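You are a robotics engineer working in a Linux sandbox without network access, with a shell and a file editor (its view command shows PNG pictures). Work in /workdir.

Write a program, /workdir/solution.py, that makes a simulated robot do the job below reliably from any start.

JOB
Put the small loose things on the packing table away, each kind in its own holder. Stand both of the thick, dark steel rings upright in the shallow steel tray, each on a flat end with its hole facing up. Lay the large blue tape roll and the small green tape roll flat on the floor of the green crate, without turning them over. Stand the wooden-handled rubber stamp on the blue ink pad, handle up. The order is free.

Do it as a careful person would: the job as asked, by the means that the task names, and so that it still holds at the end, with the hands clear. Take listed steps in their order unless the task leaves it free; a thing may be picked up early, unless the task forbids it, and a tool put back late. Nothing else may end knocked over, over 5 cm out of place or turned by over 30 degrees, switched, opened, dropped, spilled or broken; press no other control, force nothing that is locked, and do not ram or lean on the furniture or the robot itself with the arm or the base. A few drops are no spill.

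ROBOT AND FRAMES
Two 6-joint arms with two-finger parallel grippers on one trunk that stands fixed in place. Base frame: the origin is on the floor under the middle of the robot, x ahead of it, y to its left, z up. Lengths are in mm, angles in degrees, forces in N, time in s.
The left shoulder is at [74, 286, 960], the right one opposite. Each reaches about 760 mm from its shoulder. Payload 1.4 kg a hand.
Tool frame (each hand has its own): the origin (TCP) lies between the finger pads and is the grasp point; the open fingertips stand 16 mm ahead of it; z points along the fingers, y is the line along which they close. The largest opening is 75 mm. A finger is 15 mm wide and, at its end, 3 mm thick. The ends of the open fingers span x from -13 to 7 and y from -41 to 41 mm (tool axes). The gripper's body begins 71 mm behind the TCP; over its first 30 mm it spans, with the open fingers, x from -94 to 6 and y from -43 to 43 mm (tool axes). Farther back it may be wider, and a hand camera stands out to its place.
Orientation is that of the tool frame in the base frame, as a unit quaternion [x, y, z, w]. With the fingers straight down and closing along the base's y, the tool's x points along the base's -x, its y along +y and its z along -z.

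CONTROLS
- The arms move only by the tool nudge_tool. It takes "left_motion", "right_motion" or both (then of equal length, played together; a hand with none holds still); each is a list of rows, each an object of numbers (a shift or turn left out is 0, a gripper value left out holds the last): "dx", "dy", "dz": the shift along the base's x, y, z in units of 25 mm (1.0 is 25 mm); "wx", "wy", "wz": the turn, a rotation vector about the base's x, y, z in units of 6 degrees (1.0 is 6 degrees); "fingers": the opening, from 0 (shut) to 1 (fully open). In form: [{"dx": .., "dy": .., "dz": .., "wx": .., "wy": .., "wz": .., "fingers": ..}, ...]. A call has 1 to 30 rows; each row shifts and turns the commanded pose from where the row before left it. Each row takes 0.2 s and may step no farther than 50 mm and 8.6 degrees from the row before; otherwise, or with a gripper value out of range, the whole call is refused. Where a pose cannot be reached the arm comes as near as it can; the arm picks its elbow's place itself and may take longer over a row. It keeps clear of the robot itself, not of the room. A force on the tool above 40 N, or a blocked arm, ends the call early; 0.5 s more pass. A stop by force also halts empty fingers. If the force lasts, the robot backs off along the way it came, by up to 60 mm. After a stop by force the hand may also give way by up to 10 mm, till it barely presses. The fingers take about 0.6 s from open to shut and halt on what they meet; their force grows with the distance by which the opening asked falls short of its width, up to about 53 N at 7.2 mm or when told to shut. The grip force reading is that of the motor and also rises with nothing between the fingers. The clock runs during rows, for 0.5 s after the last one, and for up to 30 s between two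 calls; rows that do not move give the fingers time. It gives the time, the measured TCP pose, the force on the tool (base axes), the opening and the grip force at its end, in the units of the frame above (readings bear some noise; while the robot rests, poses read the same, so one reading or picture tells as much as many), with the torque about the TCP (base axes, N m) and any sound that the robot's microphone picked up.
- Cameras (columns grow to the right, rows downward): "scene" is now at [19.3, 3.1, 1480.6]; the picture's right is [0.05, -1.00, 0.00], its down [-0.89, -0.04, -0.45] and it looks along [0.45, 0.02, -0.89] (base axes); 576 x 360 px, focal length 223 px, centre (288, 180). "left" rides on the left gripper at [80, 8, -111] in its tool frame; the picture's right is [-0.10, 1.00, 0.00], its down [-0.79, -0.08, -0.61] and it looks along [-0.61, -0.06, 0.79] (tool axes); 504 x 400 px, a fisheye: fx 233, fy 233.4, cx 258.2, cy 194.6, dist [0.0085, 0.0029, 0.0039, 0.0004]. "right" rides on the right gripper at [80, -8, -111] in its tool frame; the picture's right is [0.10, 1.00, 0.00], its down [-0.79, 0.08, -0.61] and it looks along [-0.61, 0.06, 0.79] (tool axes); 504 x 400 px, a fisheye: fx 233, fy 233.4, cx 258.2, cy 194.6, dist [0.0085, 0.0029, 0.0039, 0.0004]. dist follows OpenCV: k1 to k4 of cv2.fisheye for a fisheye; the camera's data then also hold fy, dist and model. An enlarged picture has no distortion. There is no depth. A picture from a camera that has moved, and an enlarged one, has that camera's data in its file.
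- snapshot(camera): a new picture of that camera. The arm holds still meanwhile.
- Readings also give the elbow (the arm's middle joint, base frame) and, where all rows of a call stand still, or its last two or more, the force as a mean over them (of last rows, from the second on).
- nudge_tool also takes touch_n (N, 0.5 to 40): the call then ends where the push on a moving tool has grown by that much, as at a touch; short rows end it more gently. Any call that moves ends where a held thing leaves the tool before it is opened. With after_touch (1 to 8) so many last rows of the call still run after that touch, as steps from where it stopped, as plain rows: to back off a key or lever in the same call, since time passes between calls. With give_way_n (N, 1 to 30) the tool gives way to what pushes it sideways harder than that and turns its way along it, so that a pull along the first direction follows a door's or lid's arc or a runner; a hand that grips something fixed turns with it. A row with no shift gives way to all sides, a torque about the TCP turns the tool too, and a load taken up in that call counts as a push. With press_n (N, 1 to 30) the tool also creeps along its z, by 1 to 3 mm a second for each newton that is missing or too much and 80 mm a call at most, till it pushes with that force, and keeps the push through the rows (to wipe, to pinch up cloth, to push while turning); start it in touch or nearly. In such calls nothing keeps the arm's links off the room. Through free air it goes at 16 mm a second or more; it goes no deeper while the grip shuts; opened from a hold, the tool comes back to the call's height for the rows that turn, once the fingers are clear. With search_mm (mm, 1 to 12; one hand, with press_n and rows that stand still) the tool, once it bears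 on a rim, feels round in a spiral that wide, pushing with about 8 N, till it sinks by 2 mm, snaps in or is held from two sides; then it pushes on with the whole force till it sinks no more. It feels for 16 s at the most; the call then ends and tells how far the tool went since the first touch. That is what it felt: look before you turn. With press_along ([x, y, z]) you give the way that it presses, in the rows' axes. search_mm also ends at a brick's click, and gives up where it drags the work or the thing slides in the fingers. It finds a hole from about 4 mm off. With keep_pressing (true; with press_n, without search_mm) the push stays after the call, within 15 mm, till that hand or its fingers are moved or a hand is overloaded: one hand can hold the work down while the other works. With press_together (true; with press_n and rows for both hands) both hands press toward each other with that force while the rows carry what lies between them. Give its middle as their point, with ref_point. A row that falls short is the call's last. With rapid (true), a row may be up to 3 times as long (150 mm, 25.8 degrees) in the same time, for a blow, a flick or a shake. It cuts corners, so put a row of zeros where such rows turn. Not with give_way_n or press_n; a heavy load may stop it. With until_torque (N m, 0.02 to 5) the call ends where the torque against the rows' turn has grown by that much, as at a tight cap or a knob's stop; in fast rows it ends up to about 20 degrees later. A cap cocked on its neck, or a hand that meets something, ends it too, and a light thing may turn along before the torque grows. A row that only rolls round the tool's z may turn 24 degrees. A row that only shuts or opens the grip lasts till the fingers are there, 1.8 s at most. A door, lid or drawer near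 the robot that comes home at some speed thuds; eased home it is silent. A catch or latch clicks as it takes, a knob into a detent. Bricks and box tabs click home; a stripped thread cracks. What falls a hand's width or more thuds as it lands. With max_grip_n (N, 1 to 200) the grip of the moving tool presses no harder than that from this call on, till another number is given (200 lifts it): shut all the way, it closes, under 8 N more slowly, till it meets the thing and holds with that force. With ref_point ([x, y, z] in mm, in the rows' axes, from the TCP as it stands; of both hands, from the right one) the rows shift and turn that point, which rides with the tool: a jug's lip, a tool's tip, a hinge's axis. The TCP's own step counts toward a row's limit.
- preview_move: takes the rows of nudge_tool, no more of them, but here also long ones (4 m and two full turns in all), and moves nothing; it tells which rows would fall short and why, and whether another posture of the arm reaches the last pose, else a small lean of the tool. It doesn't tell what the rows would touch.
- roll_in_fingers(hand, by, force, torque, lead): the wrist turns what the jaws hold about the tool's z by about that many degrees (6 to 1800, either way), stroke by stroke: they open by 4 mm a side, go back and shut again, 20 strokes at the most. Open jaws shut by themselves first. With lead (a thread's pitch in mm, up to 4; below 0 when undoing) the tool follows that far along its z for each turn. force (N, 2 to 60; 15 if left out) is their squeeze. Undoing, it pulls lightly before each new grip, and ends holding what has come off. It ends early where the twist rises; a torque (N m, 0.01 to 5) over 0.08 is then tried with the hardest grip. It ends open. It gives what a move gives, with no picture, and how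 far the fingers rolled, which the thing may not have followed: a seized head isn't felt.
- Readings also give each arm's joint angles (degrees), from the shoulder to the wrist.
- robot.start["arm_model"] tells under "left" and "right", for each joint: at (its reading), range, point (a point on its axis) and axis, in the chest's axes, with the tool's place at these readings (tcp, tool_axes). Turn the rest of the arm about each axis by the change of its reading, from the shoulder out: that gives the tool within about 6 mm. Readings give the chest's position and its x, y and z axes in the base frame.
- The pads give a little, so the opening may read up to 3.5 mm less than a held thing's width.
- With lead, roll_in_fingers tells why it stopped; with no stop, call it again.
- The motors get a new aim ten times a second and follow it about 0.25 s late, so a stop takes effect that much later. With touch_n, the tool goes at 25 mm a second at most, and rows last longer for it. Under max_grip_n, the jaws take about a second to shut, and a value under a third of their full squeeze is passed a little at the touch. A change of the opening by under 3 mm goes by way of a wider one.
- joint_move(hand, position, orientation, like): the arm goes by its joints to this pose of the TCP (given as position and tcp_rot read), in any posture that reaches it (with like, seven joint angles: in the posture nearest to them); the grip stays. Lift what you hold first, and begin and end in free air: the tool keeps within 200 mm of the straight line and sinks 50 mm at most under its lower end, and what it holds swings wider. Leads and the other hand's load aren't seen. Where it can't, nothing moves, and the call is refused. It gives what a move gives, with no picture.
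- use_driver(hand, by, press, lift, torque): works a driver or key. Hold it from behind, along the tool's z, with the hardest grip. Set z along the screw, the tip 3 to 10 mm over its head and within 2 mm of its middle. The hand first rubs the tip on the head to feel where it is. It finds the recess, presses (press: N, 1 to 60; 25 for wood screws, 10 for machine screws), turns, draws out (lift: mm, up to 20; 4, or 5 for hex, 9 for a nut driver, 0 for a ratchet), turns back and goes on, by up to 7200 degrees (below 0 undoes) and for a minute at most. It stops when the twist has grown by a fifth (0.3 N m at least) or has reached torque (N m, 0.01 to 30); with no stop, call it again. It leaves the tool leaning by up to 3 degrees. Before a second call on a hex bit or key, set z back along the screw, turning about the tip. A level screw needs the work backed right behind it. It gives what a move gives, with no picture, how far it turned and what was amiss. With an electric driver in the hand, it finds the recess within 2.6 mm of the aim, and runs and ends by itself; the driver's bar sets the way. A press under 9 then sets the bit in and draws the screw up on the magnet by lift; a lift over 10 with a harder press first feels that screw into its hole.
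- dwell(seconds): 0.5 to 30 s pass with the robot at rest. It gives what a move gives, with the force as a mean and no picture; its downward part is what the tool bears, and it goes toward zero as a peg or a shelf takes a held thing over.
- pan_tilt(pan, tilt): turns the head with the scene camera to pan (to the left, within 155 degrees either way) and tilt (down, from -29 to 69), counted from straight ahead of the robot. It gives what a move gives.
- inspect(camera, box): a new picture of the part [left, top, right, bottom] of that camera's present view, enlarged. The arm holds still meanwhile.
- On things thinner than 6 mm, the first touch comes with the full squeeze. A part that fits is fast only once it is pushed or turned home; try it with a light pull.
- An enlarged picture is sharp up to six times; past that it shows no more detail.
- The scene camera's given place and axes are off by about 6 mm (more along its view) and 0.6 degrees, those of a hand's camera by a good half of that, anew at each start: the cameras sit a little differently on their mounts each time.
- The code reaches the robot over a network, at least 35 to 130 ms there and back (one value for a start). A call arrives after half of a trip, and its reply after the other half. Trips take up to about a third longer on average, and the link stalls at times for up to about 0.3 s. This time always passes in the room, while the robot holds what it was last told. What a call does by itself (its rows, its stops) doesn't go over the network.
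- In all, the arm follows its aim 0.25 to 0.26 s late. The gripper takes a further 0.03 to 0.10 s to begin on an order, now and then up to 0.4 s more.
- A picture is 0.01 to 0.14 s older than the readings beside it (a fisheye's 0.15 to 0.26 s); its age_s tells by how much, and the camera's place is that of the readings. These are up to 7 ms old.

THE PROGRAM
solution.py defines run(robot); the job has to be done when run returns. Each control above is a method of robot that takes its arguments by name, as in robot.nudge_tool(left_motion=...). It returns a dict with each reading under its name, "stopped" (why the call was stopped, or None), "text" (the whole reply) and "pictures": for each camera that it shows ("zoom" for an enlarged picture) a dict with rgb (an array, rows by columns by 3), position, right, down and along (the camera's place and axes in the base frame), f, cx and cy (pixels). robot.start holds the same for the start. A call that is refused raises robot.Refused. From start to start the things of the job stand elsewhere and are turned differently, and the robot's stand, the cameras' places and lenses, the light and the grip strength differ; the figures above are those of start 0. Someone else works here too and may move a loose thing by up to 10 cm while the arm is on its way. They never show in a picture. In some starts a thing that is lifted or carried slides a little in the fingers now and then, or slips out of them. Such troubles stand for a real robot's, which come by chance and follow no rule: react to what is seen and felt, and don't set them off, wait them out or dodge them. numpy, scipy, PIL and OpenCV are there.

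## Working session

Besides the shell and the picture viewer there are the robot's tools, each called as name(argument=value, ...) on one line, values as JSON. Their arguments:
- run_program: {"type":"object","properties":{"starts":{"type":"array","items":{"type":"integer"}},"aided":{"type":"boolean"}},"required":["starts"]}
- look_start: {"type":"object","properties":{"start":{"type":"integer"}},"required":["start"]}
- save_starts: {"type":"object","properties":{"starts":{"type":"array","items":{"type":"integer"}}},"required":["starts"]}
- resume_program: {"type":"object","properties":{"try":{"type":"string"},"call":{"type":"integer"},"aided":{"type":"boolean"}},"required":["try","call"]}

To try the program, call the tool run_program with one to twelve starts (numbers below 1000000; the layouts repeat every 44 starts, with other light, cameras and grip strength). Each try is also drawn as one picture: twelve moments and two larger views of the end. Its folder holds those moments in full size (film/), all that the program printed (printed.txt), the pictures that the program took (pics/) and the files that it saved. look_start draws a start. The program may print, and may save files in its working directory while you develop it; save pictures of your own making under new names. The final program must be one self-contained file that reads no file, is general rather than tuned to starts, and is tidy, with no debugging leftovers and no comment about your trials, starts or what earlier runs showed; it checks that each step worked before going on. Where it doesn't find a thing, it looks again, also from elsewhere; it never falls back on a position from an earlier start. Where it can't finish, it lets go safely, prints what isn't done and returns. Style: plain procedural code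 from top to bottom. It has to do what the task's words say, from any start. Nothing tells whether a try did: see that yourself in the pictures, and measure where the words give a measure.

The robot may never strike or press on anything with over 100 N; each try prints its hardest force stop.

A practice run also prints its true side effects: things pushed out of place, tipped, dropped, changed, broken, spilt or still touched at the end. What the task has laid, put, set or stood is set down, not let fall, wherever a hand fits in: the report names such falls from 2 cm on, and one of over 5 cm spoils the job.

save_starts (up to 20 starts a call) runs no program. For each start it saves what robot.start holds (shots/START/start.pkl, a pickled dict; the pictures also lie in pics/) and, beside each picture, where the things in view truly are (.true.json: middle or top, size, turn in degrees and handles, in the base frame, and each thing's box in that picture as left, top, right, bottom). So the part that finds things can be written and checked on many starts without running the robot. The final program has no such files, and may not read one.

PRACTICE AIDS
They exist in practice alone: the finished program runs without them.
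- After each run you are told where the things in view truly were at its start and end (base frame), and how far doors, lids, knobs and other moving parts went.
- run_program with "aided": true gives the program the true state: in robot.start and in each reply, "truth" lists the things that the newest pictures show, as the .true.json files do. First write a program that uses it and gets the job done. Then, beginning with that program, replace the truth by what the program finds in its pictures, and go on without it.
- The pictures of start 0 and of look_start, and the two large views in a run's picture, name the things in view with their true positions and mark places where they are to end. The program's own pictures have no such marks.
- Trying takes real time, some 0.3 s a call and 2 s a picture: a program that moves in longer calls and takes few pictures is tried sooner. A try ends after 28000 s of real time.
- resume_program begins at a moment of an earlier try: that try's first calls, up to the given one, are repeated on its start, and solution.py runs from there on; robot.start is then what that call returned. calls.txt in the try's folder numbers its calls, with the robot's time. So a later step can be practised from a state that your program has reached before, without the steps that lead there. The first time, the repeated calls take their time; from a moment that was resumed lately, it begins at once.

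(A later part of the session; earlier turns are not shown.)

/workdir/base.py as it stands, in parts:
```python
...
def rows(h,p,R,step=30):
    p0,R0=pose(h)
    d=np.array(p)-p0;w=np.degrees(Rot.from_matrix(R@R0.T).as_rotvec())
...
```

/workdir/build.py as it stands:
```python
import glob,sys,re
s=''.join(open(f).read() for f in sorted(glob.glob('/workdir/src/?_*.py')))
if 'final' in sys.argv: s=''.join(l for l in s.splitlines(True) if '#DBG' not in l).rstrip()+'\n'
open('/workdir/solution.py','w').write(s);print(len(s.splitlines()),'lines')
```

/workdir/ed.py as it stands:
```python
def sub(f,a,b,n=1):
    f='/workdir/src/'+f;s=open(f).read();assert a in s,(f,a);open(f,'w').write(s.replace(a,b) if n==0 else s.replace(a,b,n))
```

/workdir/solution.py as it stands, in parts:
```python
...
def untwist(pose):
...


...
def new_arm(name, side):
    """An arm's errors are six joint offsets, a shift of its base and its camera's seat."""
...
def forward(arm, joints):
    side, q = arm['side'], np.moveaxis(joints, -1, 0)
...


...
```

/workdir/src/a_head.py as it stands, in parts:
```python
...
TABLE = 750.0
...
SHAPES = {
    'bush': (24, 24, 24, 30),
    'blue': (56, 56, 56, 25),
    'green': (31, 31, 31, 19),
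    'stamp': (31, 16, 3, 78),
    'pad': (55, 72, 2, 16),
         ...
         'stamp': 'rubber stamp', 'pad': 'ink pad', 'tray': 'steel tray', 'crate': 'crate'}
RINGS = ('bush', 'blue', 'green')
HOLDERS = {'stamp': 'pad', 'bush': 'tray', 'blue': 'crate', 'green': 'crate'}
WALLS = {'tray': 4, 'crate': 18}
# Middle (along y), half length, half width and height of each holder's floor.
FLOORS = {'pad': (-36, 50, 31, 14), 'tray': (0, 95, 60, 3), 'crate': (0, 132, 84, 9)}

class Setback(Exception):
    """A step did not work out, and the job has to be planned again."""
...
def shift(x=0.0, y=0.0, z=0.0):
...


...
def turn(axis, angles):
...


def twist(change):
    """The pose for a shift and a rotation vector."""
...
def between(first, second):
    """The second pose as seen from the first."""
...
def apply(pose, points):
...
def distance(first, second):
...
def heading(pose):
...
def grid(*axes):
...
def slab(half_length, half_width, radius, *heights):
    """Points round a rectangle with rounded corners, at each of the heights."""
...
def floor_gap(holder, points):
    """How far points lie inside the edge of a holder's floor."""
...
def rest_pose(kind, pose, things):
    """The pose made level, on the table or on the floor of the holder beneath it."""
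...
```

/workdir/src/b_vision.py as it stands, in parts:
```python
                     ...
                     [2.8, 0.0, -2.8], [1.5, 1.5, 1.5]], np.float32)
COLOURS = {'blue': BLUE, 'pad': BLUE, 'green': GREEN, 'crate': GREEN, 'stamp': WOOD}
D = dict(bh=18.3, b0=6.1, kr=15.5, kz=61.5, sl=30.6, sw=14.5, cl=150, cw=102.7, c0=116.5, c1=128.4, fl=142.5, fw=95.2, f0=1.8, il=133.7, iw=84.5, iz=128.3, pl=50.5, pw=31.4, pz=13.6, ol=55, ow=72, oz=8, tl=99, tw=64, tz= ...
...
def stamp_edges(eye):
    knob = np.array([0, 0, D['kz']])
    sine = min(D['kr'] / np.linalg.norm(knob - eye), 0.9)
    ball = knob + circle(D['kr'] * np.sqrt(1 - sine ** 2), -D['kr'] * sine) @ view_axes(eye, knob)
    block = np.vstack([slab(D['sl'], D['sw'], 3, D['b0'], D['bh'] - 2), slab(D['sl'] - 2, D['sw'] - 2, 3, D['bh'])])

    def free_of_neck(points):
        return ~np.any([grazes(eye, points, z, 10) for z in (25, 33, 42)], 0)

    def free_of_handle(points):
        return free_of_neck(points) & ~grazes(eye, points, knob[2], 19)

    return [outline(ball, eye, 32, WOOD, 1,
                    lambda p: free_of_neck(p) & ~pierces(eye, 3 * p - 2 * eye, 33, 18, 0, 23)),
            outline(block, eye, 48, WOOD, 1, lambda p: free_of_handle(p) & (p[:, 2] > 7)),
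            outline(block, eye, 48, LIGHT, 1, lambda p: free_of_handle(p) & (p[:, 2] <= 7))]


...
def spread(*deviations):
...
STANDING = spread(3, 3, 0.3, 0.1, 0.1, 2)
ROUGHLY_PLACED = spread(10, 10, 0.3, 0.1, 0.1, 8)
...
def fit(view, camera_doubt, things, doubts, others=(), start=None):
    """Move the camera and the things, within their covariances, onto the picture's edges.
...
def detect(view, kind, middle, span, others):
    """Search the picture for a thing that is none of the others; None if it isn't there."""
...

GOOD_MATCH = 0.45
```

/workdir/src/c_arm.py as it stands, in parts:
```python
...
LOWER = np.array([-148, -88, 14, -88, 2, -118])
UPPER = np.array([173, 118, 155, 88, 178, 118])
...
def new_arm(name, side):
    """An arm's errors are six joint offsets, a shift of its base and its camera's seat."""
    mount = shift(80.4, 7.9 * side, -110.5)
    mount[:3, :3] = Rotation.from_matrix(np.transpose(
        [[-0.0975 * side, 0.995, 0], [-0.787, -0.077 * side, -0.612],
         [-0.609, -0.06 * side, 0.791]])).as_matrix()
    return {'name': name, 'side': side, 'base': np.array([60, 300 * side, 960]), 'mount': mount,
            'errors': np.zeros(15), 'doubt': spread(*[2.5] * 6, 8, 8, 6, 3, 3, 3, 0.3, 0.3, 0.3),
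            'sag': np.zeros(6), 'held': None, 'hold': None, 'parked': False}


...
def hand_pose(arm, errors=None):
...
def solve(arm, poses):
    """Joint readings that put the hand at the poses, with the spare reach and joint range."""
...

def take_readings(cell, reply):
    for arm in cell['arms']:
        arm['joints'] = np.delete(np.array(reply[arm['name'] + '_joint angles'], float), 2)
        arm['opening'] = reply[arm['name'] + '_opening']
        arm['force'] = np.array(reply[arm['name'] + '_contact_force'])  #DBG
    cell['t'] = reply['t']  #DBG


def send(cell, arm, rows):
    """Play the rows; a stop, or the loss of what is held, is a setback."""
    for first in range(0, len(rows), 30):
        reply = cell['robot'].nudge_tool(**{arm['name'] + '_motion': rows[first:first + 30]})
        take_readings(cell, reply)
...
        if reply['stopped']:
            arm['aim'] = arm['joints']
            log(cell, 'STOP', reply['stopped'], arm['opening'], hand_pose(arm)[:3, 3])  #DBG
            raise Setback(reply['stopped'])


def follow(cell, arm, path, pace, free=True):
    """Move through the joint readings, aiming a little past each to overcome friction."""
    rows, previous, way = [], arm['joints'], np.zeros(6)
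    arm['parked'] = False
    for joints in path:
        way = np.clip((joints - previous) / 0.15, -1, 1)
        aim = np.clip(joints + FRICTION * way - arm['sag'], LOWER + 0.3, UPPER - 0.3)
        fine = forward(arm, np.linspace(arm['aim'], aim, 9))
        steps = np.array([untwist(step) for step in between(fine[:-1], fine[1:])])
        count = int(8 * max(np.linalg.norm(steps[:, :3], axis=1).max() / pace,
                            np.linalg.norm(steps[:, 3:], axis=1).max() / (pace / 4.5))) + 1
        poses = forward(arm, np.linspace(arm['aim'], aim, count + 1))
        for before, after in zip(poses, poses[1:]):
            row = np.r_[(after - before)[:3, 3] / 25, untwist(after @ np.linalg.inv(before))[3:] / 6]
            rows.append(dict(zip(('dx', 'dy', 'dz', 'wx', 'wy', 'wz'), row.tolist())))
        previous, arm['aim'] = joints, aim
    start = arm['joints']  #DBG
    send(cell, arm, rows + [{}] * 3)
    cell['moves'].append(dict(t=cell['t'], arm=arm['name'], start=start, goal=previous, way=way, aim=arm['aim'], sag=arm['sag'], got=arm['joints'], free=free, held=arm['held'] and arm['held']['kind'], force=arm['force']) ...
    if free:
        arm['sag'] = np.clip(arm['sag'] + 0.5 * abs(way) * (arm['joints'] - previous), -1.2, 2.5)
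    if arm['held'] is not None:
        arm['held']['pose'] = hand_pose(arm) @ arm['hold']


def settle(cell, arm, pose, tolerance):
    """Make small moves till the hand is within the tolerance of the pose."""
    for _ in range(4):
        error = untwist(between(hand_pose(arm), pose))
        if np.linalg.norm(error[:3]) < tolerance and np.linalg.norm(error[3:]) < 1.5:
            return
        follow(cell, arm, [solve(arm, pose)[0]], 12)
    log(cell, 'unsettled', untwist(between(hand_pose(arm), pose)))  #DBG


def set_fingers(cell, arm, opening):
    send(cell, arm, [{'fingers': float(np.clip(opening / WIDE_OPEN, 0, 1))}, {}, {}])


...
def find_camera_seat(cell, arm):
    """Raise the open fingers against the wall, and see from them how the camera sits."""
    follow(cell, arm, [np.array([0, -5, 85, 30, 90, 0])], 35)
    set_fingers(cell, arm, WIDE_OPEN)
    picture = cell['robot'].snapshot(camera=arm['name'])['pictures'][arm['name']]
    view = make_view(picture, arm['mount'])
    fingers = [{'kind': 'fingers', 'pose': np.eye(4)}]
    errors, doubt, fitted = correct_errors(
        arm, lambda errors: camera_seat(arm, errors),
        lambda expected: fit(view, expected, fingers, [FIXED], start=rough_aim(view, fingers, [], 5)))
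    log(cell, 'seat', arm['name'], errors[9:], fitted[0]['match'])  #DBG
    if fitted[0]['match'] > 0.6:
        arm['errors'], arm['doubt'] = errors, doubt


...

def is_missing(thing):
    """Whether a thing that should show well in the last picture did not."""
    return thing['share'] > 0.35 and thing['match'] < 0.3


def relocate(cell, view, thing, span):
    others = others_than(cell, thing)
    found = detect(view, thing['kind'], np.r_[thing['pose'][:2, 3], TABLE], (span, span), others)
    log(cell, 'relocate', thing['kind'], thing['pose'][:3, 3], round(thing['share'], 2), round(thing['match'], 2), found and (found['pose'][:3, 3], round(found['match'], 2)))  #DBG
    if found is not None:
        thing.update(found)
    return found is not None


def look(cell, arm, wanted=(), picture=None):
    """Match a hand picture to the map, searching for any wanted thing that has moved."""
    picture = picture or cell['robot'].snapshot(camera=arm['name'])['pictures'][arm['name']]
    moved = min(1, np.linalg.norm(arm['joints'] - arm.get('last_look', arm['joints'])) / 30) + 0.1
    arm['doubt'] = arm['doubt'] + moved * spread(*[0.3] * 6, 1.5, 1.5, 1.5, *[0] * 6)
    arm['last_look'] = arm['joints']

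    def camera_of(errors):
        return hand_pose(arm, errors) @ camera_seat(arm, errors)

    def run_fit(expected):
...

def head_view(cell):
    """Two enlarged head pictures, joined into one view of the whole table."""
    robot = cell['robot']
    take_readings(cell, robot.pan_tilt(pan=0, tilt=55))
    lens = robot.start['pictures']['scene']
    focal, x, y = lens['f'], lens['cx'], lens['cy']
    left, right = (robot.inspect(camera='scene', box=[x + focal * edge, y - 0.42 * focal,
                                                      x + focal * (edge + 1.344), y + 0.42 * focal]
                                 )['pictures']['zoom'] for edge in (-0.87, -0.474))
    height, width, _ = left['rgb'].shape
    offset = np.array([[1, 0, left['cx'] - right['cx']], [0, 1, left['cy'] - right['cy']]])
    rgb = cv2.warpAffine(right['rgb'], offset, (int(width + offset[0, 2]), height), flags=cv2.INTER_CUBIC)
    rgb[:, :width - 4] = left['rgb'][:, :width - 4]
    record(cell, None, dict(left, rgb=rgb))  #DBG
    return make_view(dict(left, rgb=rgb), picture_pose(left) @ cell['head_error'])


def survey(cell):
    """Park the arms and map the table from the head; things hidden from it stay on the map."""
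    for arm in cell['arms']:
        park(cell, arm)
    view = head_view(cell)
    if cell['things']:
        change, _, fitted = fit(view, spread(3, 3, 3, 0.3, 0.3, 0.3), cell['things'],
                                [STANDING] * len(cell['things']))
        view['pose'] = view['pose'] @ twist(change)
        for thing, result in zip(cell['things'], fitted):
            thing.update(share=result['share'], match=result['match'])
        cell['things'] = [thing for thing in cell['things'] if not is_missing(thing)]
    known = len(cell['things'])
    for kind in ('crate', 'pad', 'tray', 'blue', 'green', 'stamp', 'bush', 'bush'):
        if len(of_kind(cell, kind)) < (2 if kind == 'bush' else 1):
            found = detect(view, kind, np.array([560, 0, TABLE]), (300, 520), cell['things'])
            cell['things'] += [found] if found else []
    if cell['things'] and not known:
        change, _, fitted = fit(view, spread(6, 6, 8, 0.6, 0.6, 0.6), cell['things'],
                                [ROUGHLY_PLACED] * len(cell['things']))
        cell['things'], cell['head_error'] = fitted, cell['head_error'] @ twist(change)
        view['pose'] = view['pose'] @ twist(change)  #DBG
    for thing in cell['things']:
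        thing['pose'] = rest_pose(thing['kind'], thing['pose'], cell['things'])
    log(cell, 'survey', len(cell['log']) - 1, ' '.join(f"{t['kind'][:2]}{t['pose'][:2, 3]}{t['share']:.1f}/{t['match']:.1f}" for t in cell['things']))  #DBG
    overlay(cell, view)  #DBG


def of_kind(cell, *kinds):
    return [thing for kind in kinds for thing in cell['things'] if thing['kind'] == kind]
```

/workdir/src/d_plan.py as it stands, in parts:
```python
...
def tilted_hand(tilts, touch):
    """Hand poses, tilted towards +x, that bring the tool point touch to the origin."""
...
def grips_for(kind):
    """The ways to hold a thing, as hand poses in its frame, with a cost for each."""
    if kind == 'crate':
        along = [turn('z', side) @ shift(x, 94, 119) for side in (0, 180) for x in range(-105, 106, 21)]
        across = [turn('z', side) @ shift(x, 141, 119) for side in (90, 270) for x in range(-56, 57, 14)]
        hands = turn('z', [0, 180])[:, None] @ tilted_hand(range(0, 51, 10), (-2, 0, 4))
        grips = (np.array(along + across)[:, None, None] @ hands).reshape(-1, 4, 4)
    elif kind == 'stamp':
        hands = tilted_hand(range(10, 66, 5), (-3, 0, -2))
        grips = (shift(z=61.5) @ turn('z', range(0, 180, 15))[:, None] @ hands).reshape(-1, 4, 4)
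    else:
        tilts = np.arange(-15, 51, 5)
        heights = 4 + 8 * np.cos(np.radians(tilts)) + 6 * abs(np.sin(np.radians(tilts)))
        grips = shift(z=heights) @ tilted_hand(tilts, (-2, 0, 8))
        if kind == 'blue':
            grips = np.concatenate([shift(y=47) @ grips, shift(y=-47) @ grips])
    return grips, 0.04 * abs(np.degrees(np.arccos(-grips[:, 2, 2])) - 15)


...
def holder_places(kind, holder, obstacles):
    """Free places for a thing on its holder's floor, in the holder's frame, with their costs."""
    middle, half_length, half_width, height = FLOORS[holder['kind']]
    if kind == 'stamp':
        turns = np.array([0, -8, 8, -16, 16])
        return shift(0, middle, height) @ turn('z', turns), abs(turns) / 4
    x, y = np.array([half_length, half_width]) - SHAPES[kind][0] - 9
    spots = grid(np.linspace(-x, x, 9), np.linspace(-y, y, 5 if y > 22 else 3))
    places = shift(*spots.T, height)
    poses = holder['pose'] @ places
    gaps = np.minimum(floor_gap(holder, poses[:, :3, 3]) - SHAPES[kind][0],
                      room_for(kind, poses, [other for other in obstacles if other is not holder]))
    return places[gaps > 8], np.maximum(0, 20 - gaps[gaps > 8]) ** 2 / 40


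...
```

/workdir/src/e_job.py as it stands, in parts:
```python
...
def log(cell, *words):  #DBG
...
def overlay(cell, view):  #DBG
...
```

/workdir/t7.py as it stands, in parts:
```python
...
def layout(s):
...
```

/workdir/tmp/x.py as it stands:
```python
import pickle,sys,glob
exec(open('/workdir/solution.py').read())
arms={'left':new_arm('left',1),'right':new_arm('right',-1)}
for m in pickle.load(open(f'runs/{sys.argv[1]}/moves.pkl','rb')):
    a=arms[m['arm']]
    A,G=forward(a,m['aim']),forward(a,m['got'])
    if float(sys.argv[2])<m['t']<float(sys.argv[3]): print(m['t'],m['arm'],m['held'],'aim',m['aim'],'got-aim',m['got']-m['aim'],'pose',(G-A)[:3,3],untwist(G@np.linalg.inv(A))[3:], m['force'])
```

```bash
cd /workdir && python3 - <<'E'
from ed import sub
sub('c_arm.py',"""        take_readings(cell, reply)
        if reply['stopped']:""","""        take_readings(cell, reply)
        odd = [l for l in reply['text'].splitlines() if not l.startswith(('t:', 'left_', 'right_', 'chest', 'head', 'left joints', 'right joints'))]  #DBG
        if odd: log(cell, 'TEXT', len(rows[first:first + 30]), odd, arm['joints'], arm['aim'])  #DBG
        if reply['stopped']:""")
E
python3 build.py
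```

```text
1388 lines
```

run_program(starts=[19])

```text
start 19: the program ran to its end; ended at 444 s after 241 calls; force stops 0; side effects: none; picture: runs/016_start19/film.png
truly, at the start (base frame, mm): steel bush middle [455.0, -425.0, 765.0], turned 54.0 degrees; steel bush middle [467.0, -175.0, 765.0], turned 171.0 degrees; masking tape middle [376.0, -55.0, 762.0], turned 67.0 degrees; insulating tape middle [392.0, 102.0, 759.0], turned -57.0 degrees; rubber stamp middle [447.0, 227.0, 789.0], turned -97.0 degrees; bright green crate middle [641.0, -50.0, 815.0], turned -90.0 degrees; ink pad middle [628.0, 266.0, 758.0], turned 63.0 degrees
truly, at the end (base frame, mm): steel bush middle [643.0, -298.0, 769.0], turned 51.0 degrees; steel tray top [683.0, -310.0, 753.0], turned 163.0 degrees; steel bush middle [704.0, -332.0, 769.0], turned 155.0 degrees; masking tape middle [643.0, 5.0, 771.0], turned -21.0 degrees; bright green crate top [641.0, -46.0, 759.0], turned -90.0 degrees; insulating tape middle [645.0, -122.0, 768.0], turned -108.0 degrees; rubber stamp middle [678.0, 266.0, 803.0], turned -115.0 degrees; ink pad top [674.0, 267.0, 764.0], turned 65.0 degrees
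Setback: the fingers did not get round the blue tape roll
Setback: the fingers did not close on the blue tape roll
Setback: stopped in row 5 (right hand): the arm was blocked (hand on something outside); the commanded pose is now the measured one
Still out: [] 8
```

```bash
cd /workdir && grep -n -E "TEXT|STOP|CARRY|unsettled" runs/016_start19/trace.txt | cut -c1-420 | head -40; python3 tmp/x.py 016_start19 110 150
```

```text
4:20.7 CARRY stamp pad 1.35
20:61.7 CARRY bush tray 4.76
36:100.1 CARRY bush tray 3.7
50:134.0 TEXT 3 ["right hand out of reach, approached as far as the arm can: row 1 (row 1: the arm can't take that pose from this posture; short by 0.0 mm and 3.0 degrees)"] [  0.7  72.6  46.7  17.  101.8  11.8] [  0.5  73.2  45.   15.1 102.1  11.7]
55:136.7 CARRY blue None 8.29
57:144.2 TEXT 30 ['right hand out of reach, approached as far as the arm can: row 2 (row 2: the arm is stretched; short by 10.0 mm and 0.0 degrees)'] [  0.6  74.8  18.3  43.9 101.3  11.8] [44.2 27.  97.9 37.4 90.3  1.5]
60:153.7 unsettled [ 311.6  212.7 -252.7  -25.7   24.1  -47.1]
64:158.8 TEXT 30 ['right hand out of reach, approached as far as the arm can: row 3 (row 3: the arm is stretched; short by 11.0 mm and 1.0 degrees)'] [  0.3  83.4  16.2  38.  100.2  10. ] [ 1.5 63.4 42.7 32.4 96.2  5.3]
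65:159.6 TEXT 13 ['right hand out of reach, approached as far as the arm can: row 1 (row 1: the arm is stretched; short by 11.0 mm and 1.0 degrees)'] [  0.2  84.5  15.3  38.9 100.3  10.2] [ 1.5 63.4 42.7 32.4 96.2  5.3]
66:159.6 CARRY blue None 8.3
68:161.2 TEXT 30 ['right hand out of reach, approached as far as the arm can: row 1 (row 1: the arm is stretched; short by 20.0 mm and 3.0 degrees)'] [  0.2  84.6  15.5  38.4 100.3  10.2] [32.  56.3 50.5 82.8 87.1 -3.9]
70:163.5 TEXT 9 ['right hand out of reach, approached as far as the arm can: row 4 (row 4: the arm is stretched; short by 10.0 mm and 1.0 degrees)'] [  0.3  86.9  16.2  37.3 101.3   9.7] [32.2 61.9 50.8 82.6 87.1 -3.8]
72:169.1 unsettled [ 246.9  138.3 -270.3  -13.1   53.3  -46.6]
76:177.2 unsettled [ 258.   132.3 -285.1  -14.5   58.8  -46.9]
78:180.5 TEXT 30 ['right hand out of reach, approached as far as the arm can: row 1 (row 1: the arm is stretched; short by 9.0 mm and 1.0 degrees)'] [  0.2  88.2  16.6  29.5 101.8   9.6] [ 1.4 75.8 27.9 28.9 99.5  6.6]
79:181.5 TEXT 10 ['right hand out of reach, approached as far as the arm can: row 2 (row 2: the arm is stretched; short by 8.0 mm and 1.0 degrees)'] [ -0.3  89.4  14.3  30.  102.   10. ] [ 1.4 75.8 27.9 28.9 99.5  6.6]
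80:181.5 CARRY blue None 8.28
83:191.6 TEXT 10 ['stops so far: 1', 'stopped in row 5 (right hand): the arm was blocked (hand on something outside); the commanded pose is now the measured one'] [31.  57.6 55.3 80.5 89.7 -2.7] [32.3 64.5 50.  80.5 87.8 -4.3]
84:191.6 STOP stopped in row 5 (right hand): the arm was blocked (hand on something outside); the commanded pose is now the measured one 48.0 [ 392.4 -104.3  840.6]
85:194.0 TEXT 9 ['stops so far: 1'] [32.1 52.5 54.8 82.4 88.1 -4.8] [32.2 51.3 53.  84.5 87.1 -5.2]
86:199.2 TEXT 23 ['stops so far: 1'] [-63.9  13.   85.2  71.7  89.3  -1. ] [-64.3  11.9  83.3  73.7  88.3  -1.7]
88:200.2 CARRY blue None 8.18
90:208.8 TEXT 25 ['stops so far: 1'] [31.5 28.4 97.2 39.1 89.1 -3.4] [31.6 28.1 96.6 40.4 88.3 -4. ]
92:211.7 TEXT 11 ['stops so far: 1'] [ 31.2  33.9 101.9  29.   89.1  -2.4] [ 31.1  33.3 101.9  30.   88.2  -2.8]
94:213.2 TEXT 4 ['stops so far: 1'] [ 31.1  33.9 102.7  29.3  89.2  -2.3] [ 30.8  32.  102.4  31.   88.5  -2.5]
95:214.6 TEXT 4 ['stops so far: 1'] [ 30.9  33.9 102.7  29.4  89.4  -2. ] [ 30.7  31.7 102.6  30.7  88.7  -2.3]
96:215.9 TEXT 4 ['stops so far: 1'] [ 30.9  33.4 103.2  28.9  89.5  -1.9] [ 30.7  31.5 102.8  30.5  88.8  -2.2]
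97:218.7 TEXT 11 ['stops so far: 1'] [ 31.   37.5 104.5  23.1  89.4  -2. ] [ 30.8  36.7 104.7  24.2  88.5  -2.5]
101:220.2 TEXT 4 ['stops so far: 1'] [ 30.8  37.5 104.6  23.2  89.5  -2. ] [ 30.6  36.3 104.6  25.   88.8  -2.3]
102:221.6 TEXT 4 ['stops so far: 1'] [ 31.   37.5 104.9  23.2  89.5  -1.9] [ 30.9  36.3 104.7  25.   88.8  -2.2]
103:223.1 TEXT 3 ['stops so far: 1'] [ 31.1  37.5 104.9  23.6  89.6  -1.8] [ 30.9  36.3 104.7  25.   88.8  -2.2]
105:225.5 TEXT 9 ['stops so far: 1'] [ 31.1  31.9 101.5  33.2  89.5  -1.9] [ 31.1  29.5 100.7  34.7  88.6  -2.4]
107:229.0 TEXT 15 ['stops so far: 1'] [ -5.7  24.5 110.2  31.4  91.1   1.8] [ -6.2  22.2 109.7  32.5  89.9   1.5]
110:231.3 TEXT 8 ['stops so far: 1'] [ -5.7  28.8 112.6  24.4  90.5   1.7] [ -5.8  27.6 112.5  25.6  89.3   1.3]
113:232.8 TEXT 4 ['stops so far: 1'] [ -5.5  28.7 112.6  24.9  90.7   1.8] [ -5.6  26.3 112.9  26.2  89.6   1.7]
114:235.6 TEXT 11 ['stops so far: 1'] [ -5.6  32.5 114.2  19.3  90.6   2. ] [ -5.8  31.7 114.8  19.2  89.3   1.6]
116:237.4 TEXT 3 ['stops so far: 1'] [ -5.6  32.4 114.1  19.4  90.7   1.9] [ -5.8  31.7 114.8  19.2  89.3   1.6]
117:240.2 TEXT 11 ['stops so far: 1'] [ -5.5  25.  109.   32.6  91.4   2.2] [ -5.6  22.9 108.4  34.1  90.7   1.9]
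120:240.2 CARRY green None 8.42
122:242.6 TEXT 3 ['stops so far: 1'] [-69.5  11.8  85.4  73.6  88.5   1.7] [-69.6  11.8  85.3  73.8  88.6   1.6]
111.6 right None aim [ 15.9  32.5 132.  -28.1  86.1  -4.4] got-aim [-0.1 -0.7 -0.   0.3 -0.   0. ] pose [ 1.7 -0.3  4.1] [ 0.2 -0.4 -0.1] [0.9 0.4 2.6]
115.7 right bush aim [ 15.9  21.3 130.  -16.   86.2  -4.3] got-aim [-0.   1.4  1.3  1.4 -0.1 -0. ] pose [-17.3  -4.6 -19.4] [-1.1  4.   0.1] [-0.1 -0.2 -4.9]
122.1 right bush aim [  0.6  67.5  44.   24.4 101.7  11.5] got-aim [ 0.1  0.4  0.5  2.6 -0.4 -0.3] pose [-12.3   1.6 -14. ] [0.1 3.5 0.5] [ 0.7  0.3 -1.1]
124.0 right bush aim [  0.3  66.4  41.8  24.5 102.4  12.1] got-aim [ 0.2  1.5  0.7  2.5 -0.3 -0.2] pose [-14.4   2.7 -27.6] [0.1 4.7 0.5] [ 4.5 -0.2 -3.1]
126.3 right bush aim [  0.5  69.8  45.8  18.6 102.1  11.7] got-aim [ 0.1 -0.3  1.5  2.1 -0.2  0.1] pose [-12.8   1.2 -11.3] [0.1 3.2 0.1] [ 0.  -0.5 -0.5]
127.8 right bush aim [  0.5  70.6  43.3  20.2 102.4  11.7] got-aim [ 0.1  0.3  1.5  1.9 -0.2  0.1] pose [-14.3   1.8 -18.7] [0.2 3.8 0.2] [-7.8  0.3 -2.5]
129.4 right bush aim [  0.5  69.3  43.5  19.1 101.8  11.7] got-aim [ 0.1  1.5  1.1  2.3 -0.   0.1] pose [-16.7   1.3 -30.1] [0.  4.9 0.1] [ 1.5 -0.4 -3.6]
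132.2 right bush aim [  0.5  73.2  45.   15.1 102.1  11.7] got-aim [ 0.1 -0.5  1.6  1.8 -0.3  0.1] pose [-11.6   1.6  -9.3] [0.3 2.8 0.2] [-5.2  0.3  0. ]
136.7 right None aim [  0.7  66.6  41.   28.2 101.8  11.8] got-aim [ -0.1   7.5 -14.   10.5  -0.5   0. ] pose [ -2.4   0.3 -12.9] [0.3 4.  0.2] [ 2.2  0.9 -1.2]
144.2 right None aim [44.2 27.  97.9 37.4 90.3  1.5] got-aim [-43.6  47.8 -79.6   6.5  11.   10.3] pose [ 363.  -300.3   10. ] [  6.2 -26.9 -57.3] [ 1.1 -0.3  1. ]
147.9 right None aim [ 44.1  32.4 103.1  27.1  90.2   1.6] got-aim [-43.5  38.7 -67.6   2.9  10.9  10. ] pose [ 363.9 -299.5   22.1] [  6.4 -27.5 -56.9] [0.5 0.3 0.6]
149.4 right None aim [ 44.3  31.1 103.2  28.1  89.8   1.5] got-aim [-43.7  39.8 -66.3   1.9  11.2  10.1] pose [ 361.5 -299.9    7.2] [  5.6 -26.3 -57.4] [-0.7 -0.9 -0.8]
```

```bash
cd /workdir && cat > tmp/x2.py <<'E'
import pickle,sys,glob
exec(open('/workdir/solution.py').read())
arms={'left':new_arm('left',1),'right':new_arm('right',-1)}
for f in sorted(glob.glob('runs/01[234]*/moves.pkl')):
    out=[];worst={}
    for m in pickle.load(open(f,'rb')):
        a=arms[m['arm']]
        A,G=forward(a,m['aim']),forward(a,m['got'])
        d=np.linalg.norm((G-A)[:3,3]);r=np.linalg.norm(untwist(G@np.linalg.inv(A))[3:])
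        k=m['held'] or 'none'
        worst[k]=np.maximum(worst.get(k,0),[d,r])
        if not m['held'] and m['free'] and (d>16 or r>2.2): out.append(f"{m['t']:.0f}:{d:.0f}/{r:.1f}")
    print(f.split('/')[1],' '.join(f'{k}{v}' for k,v in worst.items()),out[:8])
E
python3 tmp/x2.py
```

```text
013_start1 none[13.2  1.2] stamp[16.1  2. ] bush[27.8  4.1] green[11.3  1.5] blue[16.9  1.7] []
013_start3 none[15.2  1.8] stamp[10.4  1.2] bush[29.9  4.6] blue[12.5  1.6] green[12.6  1.2] []
013_start4 none[15.2  1.6] stamp[12.8  1.5] bush[40.8  5.5] blue[17.4  2. ] green[14.3  1.5] []
013_start5 none[11.5  1.4] stamp[15.7  0.8] bush[25.1  3.5] blue[16.1  2. ] green[12.2  1.3] []
013_start6 none[12.7  1.3] stamp[10.9  1.2] bush[33.4  4.9] blue[12.8  2.2] green[12.1  1. ] []
013_start7 none[13.   1.6] stamp[15.6  1. ] bush[19.   2.7] blue[13.3  1.9] green[15.5  2. ] []
013_start8 none[13.4  1.4] stamp[12.9  1.5] bush[37.9  5.4] green[15.8  1.6] blue[11.9  1.9] []
013_start9 none[16.8  1.3] stamp[11.7  1.5] bush[36.   4.9] blue[10.3  1.7] green[12.2  1.1] ['68:17/1.1']
014_start10 none[12.3  1.4] stamp[11.5  0.8] bush[19.7  2.7] blue[13.6  1.9] green[23.5  3.1] []
014_start11 none[15.1  1.3] stamp[15.3  1.1] bush[32.1  4.3] blue[21.5  2.7] green[7.3 1. ] []
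014_start12 none[11.9  1.7] stamp[14.7  1.3] bush[35.2  5.3] blue[18.4  2.1] green[11.6  1. ] []
014_start13 none[14.4  1.7] stamp[13.2  1.5] bush[27.3  3.6] blue[16.2  2.1] green[12.8  1.9] []
014_start14 none[16.7  1.5] stamp[12.5  1.6] bush[44.3  5.9] blue[15.8  2. ] green[13.6  1.6] ['66:17/1.3', '153:16/1.3']
014_start15 none[13.4  1.7] stamp[13.1  1.6] bush[28.3  3.8] blue[15.1  1.5] green[13.1  1.3] []
014_start16 none[14.5  1.4] stamp[18.2  2.1] bush[38.6  5.4] blue[12.9  1.6] green[13.3  1.5] []
014_start17 none[12.   1.5] stamp[12.8  1.3] bush[23.3  2.9] blue[9.9 1.3] green[11.2  1.4] []
014_start18 none[14.2  1.5] stamp[11.3  1.4] bush[29.7  3.8] blue[15.9  2. ] green[10.9  1.3] []
014_start19 none[537.   75.1] stamp[10.   1.2] bush[40.6  5.6] blue[16.3  2.3] green[15.9  2.2] ['140:7/3.5', '148:378/69.5', '149:379/71.4', '151:377/70.4', '152:378/70.8', '154:378/70.8', '155:378/70.8', '163:65/8.1']
014_start20 none[15.6  1.5] bush[42.9  5.7] blue[17.9  2.1] green[12.1  1.6] []
014_start21 none[12.   1.5] stamp[6.9 1.3] bush[36.7  5.1] blue[15.1  1.8] green[18.5  1.7] []
```

```bash
cd /workdir && grep -n " 13[2-7]\.[0-9] s" runs/016_start19/calls.txt; cat src/a_head.py src/b_vision.py src/c_arm.py > solution.py; cat >> solution.py <<'E'
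def log(*a): pass
def run(robot):
    cell = {'robot': robot, 'arms': [new_arm('left', 1), new_arm('right', -1)], 'moves': []}
    take_readings(cell, robot.start)
    arm = cell['arms'][1]
    def show(tag, r):
        take_readings(cell, r)
        odd = [l for l in r['text'].splitlines() if not l.startswith(('t:', 'left_', 'right_', 'chest', 'head', 'left joints', 'right joints'))]
        print(tag, r['t'], r['right_position'], forward(arm, arm['joints'])[:3, 3], arm['joints'], odd, r['stopped'])
    show('start', robot.start)
    r = robot.start
    r = robot.joint_move(hand='right', position=r['right_position'], orientation=r['right_tcp_rot'], like=r['right_joint angles'])
    show('jm', r)
    arm['aim'] = arm['joints']
    for h in (30, 40):
        pose = shift(-h / 2, 0, h) @ forward(arm, arm['joints'])
        follow(cell, arm, [solve(arm, pose)[0]], 14)
        print('aim', arm['aim'], 'got', arm['joints'], (forward(arm, arm['joints']) - forward(arm, arm['aim']))[:3, 3])
E
```

```text
69:69 132.2 s nudge_tool
70:70 134.0 s nudge_tool
71:71 136.7 s nudge_tool
72:72 136.8 s snapshot
```

resume_program(try="016_start19", call=70)

```text
start 19: the program ran to its end; ended at 138 s after 3 calls; force stops 0; side effects: none; picture: runs/017_start19/film.png
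truly, at the start (base frame, mm): steel bush middle [455.0, -425.0, 765.0], turned 54.0 degrees; steel bush middle [467.0, -175.0, 765.0], turned 171.0 degrees; masking tape middle [376.0, -55.0, 762.0], turned 67.0 degrees; insulating tape middle [392.0, 102.0, 759.0], turned -57.0 degrees; rubber stamp middle [447.0, 227.0, 789.0], turned -97.0 degrees; bright green crate middle [641.0, -50.0, 815.0], turned -90.0 degrees; ink pad middle [628.0, 266.0, 758.0], turned 63.0 degrees
truly, at the end (base frame, mm): steel bush middle [637.0, -298.0, 769.0], turned 51.0 degrees; steel tray top [678.0, -310.0, 753.0], turned 163.0 degrees; steel bush middle [713.0, -319.0, 769.0], turned 133.0 degrees; masking tape middle [376.0, -55.0, 762.0], turned 67.0 degrees; insulating tape middle [392.0, 102.0, 759.0], turned -57.0 degrees; rubber stamp middle [665.0, 249.0, 803.0], turned -117.0 degrees; ink pad top [661.0, 250.0, 764.0], turned 63.0 degrees; steel tray middle [678.0, -310.0, 762.0], turned 163.0 degrees; bright green crate middle [641.0, -50.0, 815.0], turned -90.0 degrees
start 134.0 [709.1, -318.0, 769.0] [ 708.9 -317.3  769.1] [  0.7  72.6  46.7  17.  101.8  11.8] ["right hand out of reach, approached as far as the arm can: row 1 (row 1: the arm can't take that pose from this posture; short by 0.0 mm and 3.0 degrees)"] None
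jm 134.7 [709.1, -318.0, 769.0] [ 708.9 -317.3  769.1] [  0.7  72.6  46.7  17.  101.8  11.8] [] None
aim [  0.7  63.9  56.3  15.5 101.8  11.8] got [  0.7  64.8  56.   15.9 101.8  11.8] [-2.6 -0.4 -8.4]
aim [  0.8  54.9  64.7  17.1 101.9  11.9] got [  0.7  55.9  64.6  16.4 101.8  11.8] [ 0.8 -0.5 -7.9]
```

```bash
cd /workdir && python3 build.py && grep -n -B8 -A14 STOP runs/014_start10/trace.txt | cut -c1-200; cat > tmp/x3.py <<'E'
exec(open('/workdir/t7.py').read().split("if __name__")[0])
R=[]
for s in range(40):
    T=layout(s);g=lambda k:[t for t in T if t['kind']==k]
    d=lambda p:min(np.hypot(p[0]-60,abs(p[1])-300),9999)
    pad=apply(g('pad')[0]['pose'],np.array([[0,-36,0.]]))[0] if g('pad') else [0,0]
    R.append([d(pad),d(g('tray')[0]['pose'][:2,3]) if g('tray') else 0,d(g('crate')[0]['pose'][:2,3]),max(d(t['pose'][:2,3]) for t in T if t['kind'] in HOLDERS),min(d(t['pose'][:2,3]) for t in T if t['kind'] in HOLDERS)])
R=np.array(R)
for i,n in enumerate(['pad','tray','crate','far thing','near thing']): print(n,np.sort(R[:,i]).round().astype(int), np.argsort(-R[:,i])[:5])
E
OMP_NUM_THREADS=1 python3 tmp/x3.py
```

```text
1388 lines
122-291.7 GRASP green left [336.4  88.7 769.4] (array([ 40.8,  19.6, 143.6, -19.9,  94.9,  10.7]), np.float64(296.9149695650069), np.float64(11.444174419326458))
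123-306.9 look 43 left [334.1  89.8 853.1] corr [ 2.7  0.2 -0.1 -0.   0.2  0.3] cr0.2/0.9 pa0.7/0.8 tr0.2/0.8 gr1.0/1.0 st1.0/0.7 bu0.3/0.5
124-309.6 look 44 left [336.3  88.7 793.6] corr [-0.4 -0.4 -0.2  0.  -0.2  0.2] cr0.2/0.8 pa0.6/0.5 tr0.3/0.8 gr1.0/1.0 st1.0/0.6
125-313.4 down [-0.3 -0.1  0.1  0.1  0.1 -0. ] [-0.9  0.8  2.6]
126-313.4 look 45 left [337.4  86.9 769.5] corr [-0.5 -1.1  0.3  0.1  0.   0.2] pa0.5/0.5 tr0.2/0.7 gr1.0/0.9 st1.0/0.4
127-313.4 error [ 0.6 -0.2  0.1]
128-315.0 width 59.2
129-317.3 place [-69.   0.   9.] 2.17 0.0
130:319.2 STOP stopped in row 7 (left hand): the held thing left the tool; the commanded pose is now the measured one 0.0 [338.4  86.6 918.9]
131-329.0 survey 46 cr[520.3 -32.5]1.0/1.0 pa[490.6 249.4]0.8/0.9 tr[ 555.4 -353.3]1.0/0.8 bl[465.8  15.8]0.6/1.0 gr[340.4  85.4]1.0/1.0 st[522.4 251.2]1.0/0.8 bu[ 581.3 -339. ]1.0/0.8 bu[ 523.1 -392.
132-329.0 CARRY green crate 3.88
133-329.0 GRASP green left [335.   88.5 769.4] (array([ 40.6,  19.4, 143.5, -19.6,  94.8,  11.1]), np.float64(297.42135891839166), np.float64(11.530001371973867))
134-334.9 look 47 left [332.8  84.1 853.9] corr [-0.2 -2.4  0.2 -0.1 -0.  -0.2] cr0.2/1.0 pa0.6/0.5 tr0.3/0.8 gr1.0/1.0 st1.0/0.7 bu0.5/0.5
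135-338.0 look 48 left [337.3  93.9 795.6] corr [-0.1 -0.2 -0.1 -0.  -0.1  0.1] cr0.3/0.8 pa0.6/0.5 tr0.3/0.8 gr1.0/1.0 st1.0/0.7
136-340.6 down [-0.8 -0.5  0.8  0.  -0.1 -0.1] [-0.5 -0.6  3.5]
137-340.6 look 49 left [338.3  93.3 769.2] corr [ 0.  -0.6  0.   0.1  0.1  0.2] pa0.6/0.5 tr0.2/0.7 gr1.0/0.9 st1.0/0.4
138-340.6 error [ 0.9 -0.1 -0.2]
139-342.1 width 59.8
140-344.5 place [-69.   0.   9.] 2.34 0.0
141-350.1 look 50 left [578.2 -60.4 931.2] corr [ 2.6  2.2  3.2 -0.   0.1 -0. ] cr0.5/1.0 tr0.4/0.8 bu0.4/1.0 bu1.0/0.9
142-350.1 hold 59.8 0.79 0.77 [ 0.4 -0.2 -0.3  0.2 -0.1  0.4] lean 7.7
143-355.9 unsettled [-10.1  -0.9  -4.4   0.2  -1.5  -0.2]
144-359.7 look 51 left [578.8 -63.6 817.1] corr [-0.  0.  0.  0.  0.  0.] bl0.2/1.0
pad [372 405 408 425 436 444 461 464 478 480 502 503 506 516 525 527 539 539 543 544 546 547 552 552 564 574 581 595 602 602 611 613 622 623 635 640 677 711 728 728] [20  4 14  9 16]
tray [399 410 426 447 459 468 471 473 473 481 485 493 496 502 503 507 522 536 549 550 554 557 566 569 578 585 585 588 591 597 598 617 617 618 632 634 639 651 658 661] [20 33 14  4 16]
crate [526 548 549 553 555 560 572 575 583 587 588 596 597 599 601 605 610 613 623 630 633 639 644 646 646 652 654 656 659 671 680 682 687 689 703 714 717 738 743 744] [33 14 15  4 30]
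far thing [359 370 370 377 387 389 393 395 396 399 402 410 410 411 414 415 416 418 420 422 423 424 425 426 441 442 443 447 456 467 473 479 485 489 498 499 508 523 526 532] [33 14  4 20  0]
near thing [239 243 244 248 249 259 260 266 267 272 274 277 278 284 285 286 289 289 299 303 305 306 307 312 316 318 320 321 322 328 330 340 343 360 365 373 387 391 392 404] [14  4 18 19 30]
```

```bash
cd /workdir && cp -r src src_v1 && python3 - <<'E'
from ed import sub
import re
# ---- vision: inline the dimensions
sub('b_vision.py', open('src/b_vision.py').read().split("COLOURS = ")[1].split('\n')[1] + '\n', "GOOD_MATCH = 0.45\n")
s = open('src/b_vision.py').read()
s = s.replace("\n\nGOOD_MATCH = 0.45\n\n\n", "\n\n") if s.count('GOOD_MATCH = 0.45') > 1 else s
D = dict(bh=18.3, b0=6.1, kr=15.5, kz=61.5, sl=30.6, sw=14.5, cl=150, cw=102.7, c0=116.5, c1=128.4, fl=142.5, fw=95.2, f0=1.8, il=133.7, iw=84.5, iz=128.3, pl=50.5, pw=31.4, pz=13.6, ol=55, ow=72, oz=8, tl=99, tw=64, tz=25, tfl=96, tfw=62, tfz=5, trl=99, trw=64, trz=23, bushr=24, bushm=13.7, bushh=30, bluer=56, bluem=41.4, blueh=25, greenr=31, greenm=20.7, greenh=19)
s = s.replace("slab(D['sl'], D['sw'], 3, D['b0'], D['bh'] - 2), slab(D['sl'] - 2, D['sw'] - 2, 3, D['bh'])", "slab(30.6, 14.5, 3, 6.1, 16.3), slab(28.6, 12.5, 3, 18.3)")
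s = s.replace("D['kz']", "KNOB_HEIGHT").replace("D['kr']", "KNOB_RADIUS")
s = re.sub(r"D\['(\w+)'\]", lambda m: str(D[m.group(1)]), s)
open('src/b_vision.py', 'w').write(s)
sub('a_head.py', "WALLS = {'tray': 4, 'crate': 18}\n", "WALLS = {'tray': 4, 'crate': 18}\nKNOB_HEIGHT, KNOB_RADIUS = 61.5, 15.5\n")
sub('a_head.py', "RINGS = ('bush', 'blue', 'green')\n", "COUNTS = {'crate': 1, 'pad': 1, 'tray': 1, 'blue': 1, 'green': 1, 'stamp': 1, 'bush': 2}\nRINGS = ('bush', 'blue', 'green')\n")

# ---- arms
sub('c_arm.py', '''def send(cell, arm, rows):
    """Play the rows; a stop, or the loss of what is held, is a setback."""''', '''def renew_aim(cell, arm):
    """Command the arm to stay where it is, so that the aim kept here is the robot's own."""
    arm['aim'] = np.clip(arm['joints'] - arm['sag'], LOWER + [1, 1, 8, 1, 1, 1], UPPER - 1)
    pose = forward(arm, arm['aim'])
    take_readings(cell, cell['robot'].joint_move(
        hand=arm['name'], position=pose[:3, 3].tolist(), like=np.insert(arm['aim'], 2, 0).tolist(),
        orientation=Rotation.from_matrix(pose[:3, :3]).as_quat().tolist()))


def send(cell, arm, rows):
    """Play the rows; a stop, or the loss of what is held, is a setback."""''')
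sub('c_arm.py', "'left joints', 'right joints'))]", "'left joints', 'right joints', 'stops so'))]")
sub('c_arm.py', '''            raise Setback(reply['stopped'])
''', '''            raise Setback(reply['stopped'])
        if 'out of reach' in reply['text']:
            renew_aim(cell, arm)
            return
''')
sub('c_arm.py', '''    if free:
        arm['sag'] = np.clip(arm['sag'] + 0.5 * abs(way) * (arm['joints'] - previous), -1.2, 2.5)
    if arm['held'] is not None:
        arm['held']['pose'] = hand_pose(arm) @ arm['hold']
''', '''    if distance(forward(arm, arm['joints']), forward(arm, previous)) > 55:
        raise Setback('the %s arm fell short of its goal' % arm['name'])
    if free:
        arm['sag'] = np.clip(arm['sag'] + 0.5 * abs(way) * (arm['joints'] - previous), -1.2, 2.5)
''')
sub('c_arm.py', '''        arm['opening'] = reply[arm['name'] + '_opening']
''', '''        arm['opening'] = reply[arm['name'] + '_opening']
        if arm['held'] is not None:
            arm['held']['pose'] = hand_pose(arm) @ arm['hold']
''')
sub('c_arm.py', '''    log(cell, 'unsettled', untwist(between(hand_pose(arm), pose)))  #DBG
''', '''    log(cell, 'unsettled', untwist(between(hand_pose(arm), pose)))  #DBG
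    if distance(hand_pose(arm), pose) > 20:
        raise Setback('the %s hand does not get to its place' % arm['name'])
''')
sub('c_arm.py', '''def set_fingers(cell, arm, opening):
''', '''def set_fingers(cell, arm, opening):
    arm['shut'] = opening == 0
''')
sub('c_arm.py', "'held': None, 'hold': None, 'parked': False}", "'held': None, 'hold': None, 'shut': False, 'parked': False}")
sub('c_arm.py', '''def look(cell, arm, wanted=(), picture=None):''', '''def look(cell, arm, wanted=()):''')
sub('c_arm.py', "picture = picture or cell['robot']", "picture = cell['robot']")
sub('c_arm.py', '''    if found is not None:
        thing.update(found)
    return found is not None
''', '''    if found is not None:
        move_with_contents(cell, thing, found['pose'])
        thing.update(found)
    return found is not None
''')
sub('c_arm.py', '''def is_missing(thing):''', '''def of_kind(cell, *kinds):
    return [thing for kind in kinds for thing in cell['things'] if thing['kind'] == kind]


def not_found(cell):
    return [kind for kind, count in COUNTS.items() for _ in range(count - len(of_kind(cell, kind)))]


def contents(cell, holder):
    return [thing for thing in of_kind(cell, *HOLDERS)
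            if holder['kind'] in FLOORS and floor_gap(holder, thing['pose'][:3, 3]) > 0
            and all(thing is not arm['held'] for arm in cell['arms'])]


def same_way_round(pose, other):
    """The pose of a crate or tray, turned by half a turn if that is nearer to the other."""
    return pose @ turn('z', 180 * round((heading(other) - heading(pose)) / 180))


def move_with_contents(cell, holder, pose):
    for thing in contents(cell, holder):
        thing['pose'] = same_way_round(pose, holder['pose']) @ between(holder['pose'], thing['pose'])
    holder['pose'] = pose


def is_missing(thing):''')
s = open('src/c_arm.py').read()
a = s.index('def survey(cell):')
s = s[:a] + '''def find_the_rest(cell, view, middle, span):
    for kind in not_found(cell):
        found = detect(view, kind, middle, span, cell['things'])
        cell['things'] += [found] if found else []


def survey(cell, tilt):
    """Map the table from the head; things hidden from it stay on the map."""
    view = head_view(cell, tilt)
    if cell['things']:
        change, _, fitted = fit(view, spread(3, 3, 3, 0.3, 0.3, 0.3), cell['things'],
                                [STANDING] * len(cell['things']))
        view['pose'] = view['pose'] @ twist(change)
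        for thing, result in zip(cell['things'], fitted):
            thing.update(share=result['share'], match=result['match'])
        for holder in filter(is_missing, of_kind(cell, *FLOORS)):
            relocate(cell, view, holder, 120)
        cell['things'] = [thing for thing in cell['things'] if not is_missing(thing)]
    known = len(cell['things'])
    find_the_rest(cell, view, np.array([560, 0, TABLE]), (300, 520))
    if cell['things'] and not known:
        change, _, fitted = fit(view, spread(6, 6, 8, 0.6, 0.6, 0.6), cell['things'],
                                [ROUGHLY_PLACED] * len(cell['things']))
        cell['things'], cell['head_error'] = fitted, cell['head_error'] @ twist(change)
        view['pose'] = view['pose'] @ twist(change)  #DBG
    for thing in cell['things']:
        thing['pose'] = rest_pose(thing['kind'], thing['pose'], cell['things'])
    log(cell, 'survey', len(cell['log']) - 1, ' '.join(f"{t['kind'][:2]}{t['pose'][:2, 3]}{t['share']:.1f}/{t['match']:.1f}" for t in cell['things']))  #DBG
    overlay(cell, view)  #DBG


'''
s = s.replace('def head_view(cell):', 'def head_view(cell, tilt):').replace('pan_tilt(pan=0, tilt=55)', 'pan_tilt(pan=0, tilt=tilt)')
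open('src/c_arm.py', 'w').write(s)

# ---- planning
sub('d_plan.py', '''        hands = tilted_hand(range(10, 66, 5), (-3, 0, -2))
        grips = (shift(z=61.5) @ turn''', '''        hands = np.concatenate([tilted_hand(range(10, 61, 5), (-3, 0, -2)),
                                tilted_hand((62, 65, 68), (-1, 0, 6))])
        grips = (shift(z=KNOB_HEIGHT) @ turn''')
sub('d_plan.py', '''        turns = np.array([0, -8, 8, -16, 16])
        return shift(0, middle, height) @ turn('z', turns), abs(turns) / 4
''', '''        x, y, angles = grid((0, -12, 12), (0, -9, 9), (0, -8, 8)).T
        places = shift(x, y + middle, height) @ turn('z', angles)
        gaps = floor_gap(holder, apply(holder['pose'] @ places, slab(*SHAPES[kind][:3], 0))).min(1)
        return places[gaps > 4], (15 - gaps[gaps > 4]) ** 2 / 12
''')
E
tail -5 src/b_vision.py; grep -n "GOOD_MATCH =" src/*; sed -n 1,10p src/b_vision.py
```

```text
            best, best_score = thing, score
    return best


GOOD_MATCH = 0.45
src/b_vision.py:7:GOOD_MATCH = 0.45
src/b_vision.py:360:GOOD_MATCH = 0.45
# ---------------------------------------------------------------- what things look like

BLUE, GREEN, LIME, WOOD, LIGHT = range(5)
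CHANNELS = np.array([[-1.0, -1.0, 2.0], [-3.3, 3.3, 0.0], [1.0, 2.5, -3.5],
                     [2.8, 0.0, -2.8], [1.5, 1.5, 1.5]], np.float32)
COLOURS = {'blue': BLUE, 'pad': BLUE, 'green': GREEN, 'crate': GREEN, 'stamp': WOOD}
GOOD_MATCH = 0.45


def pierces(eye, points, half_length, half_width, bottom, top):
```

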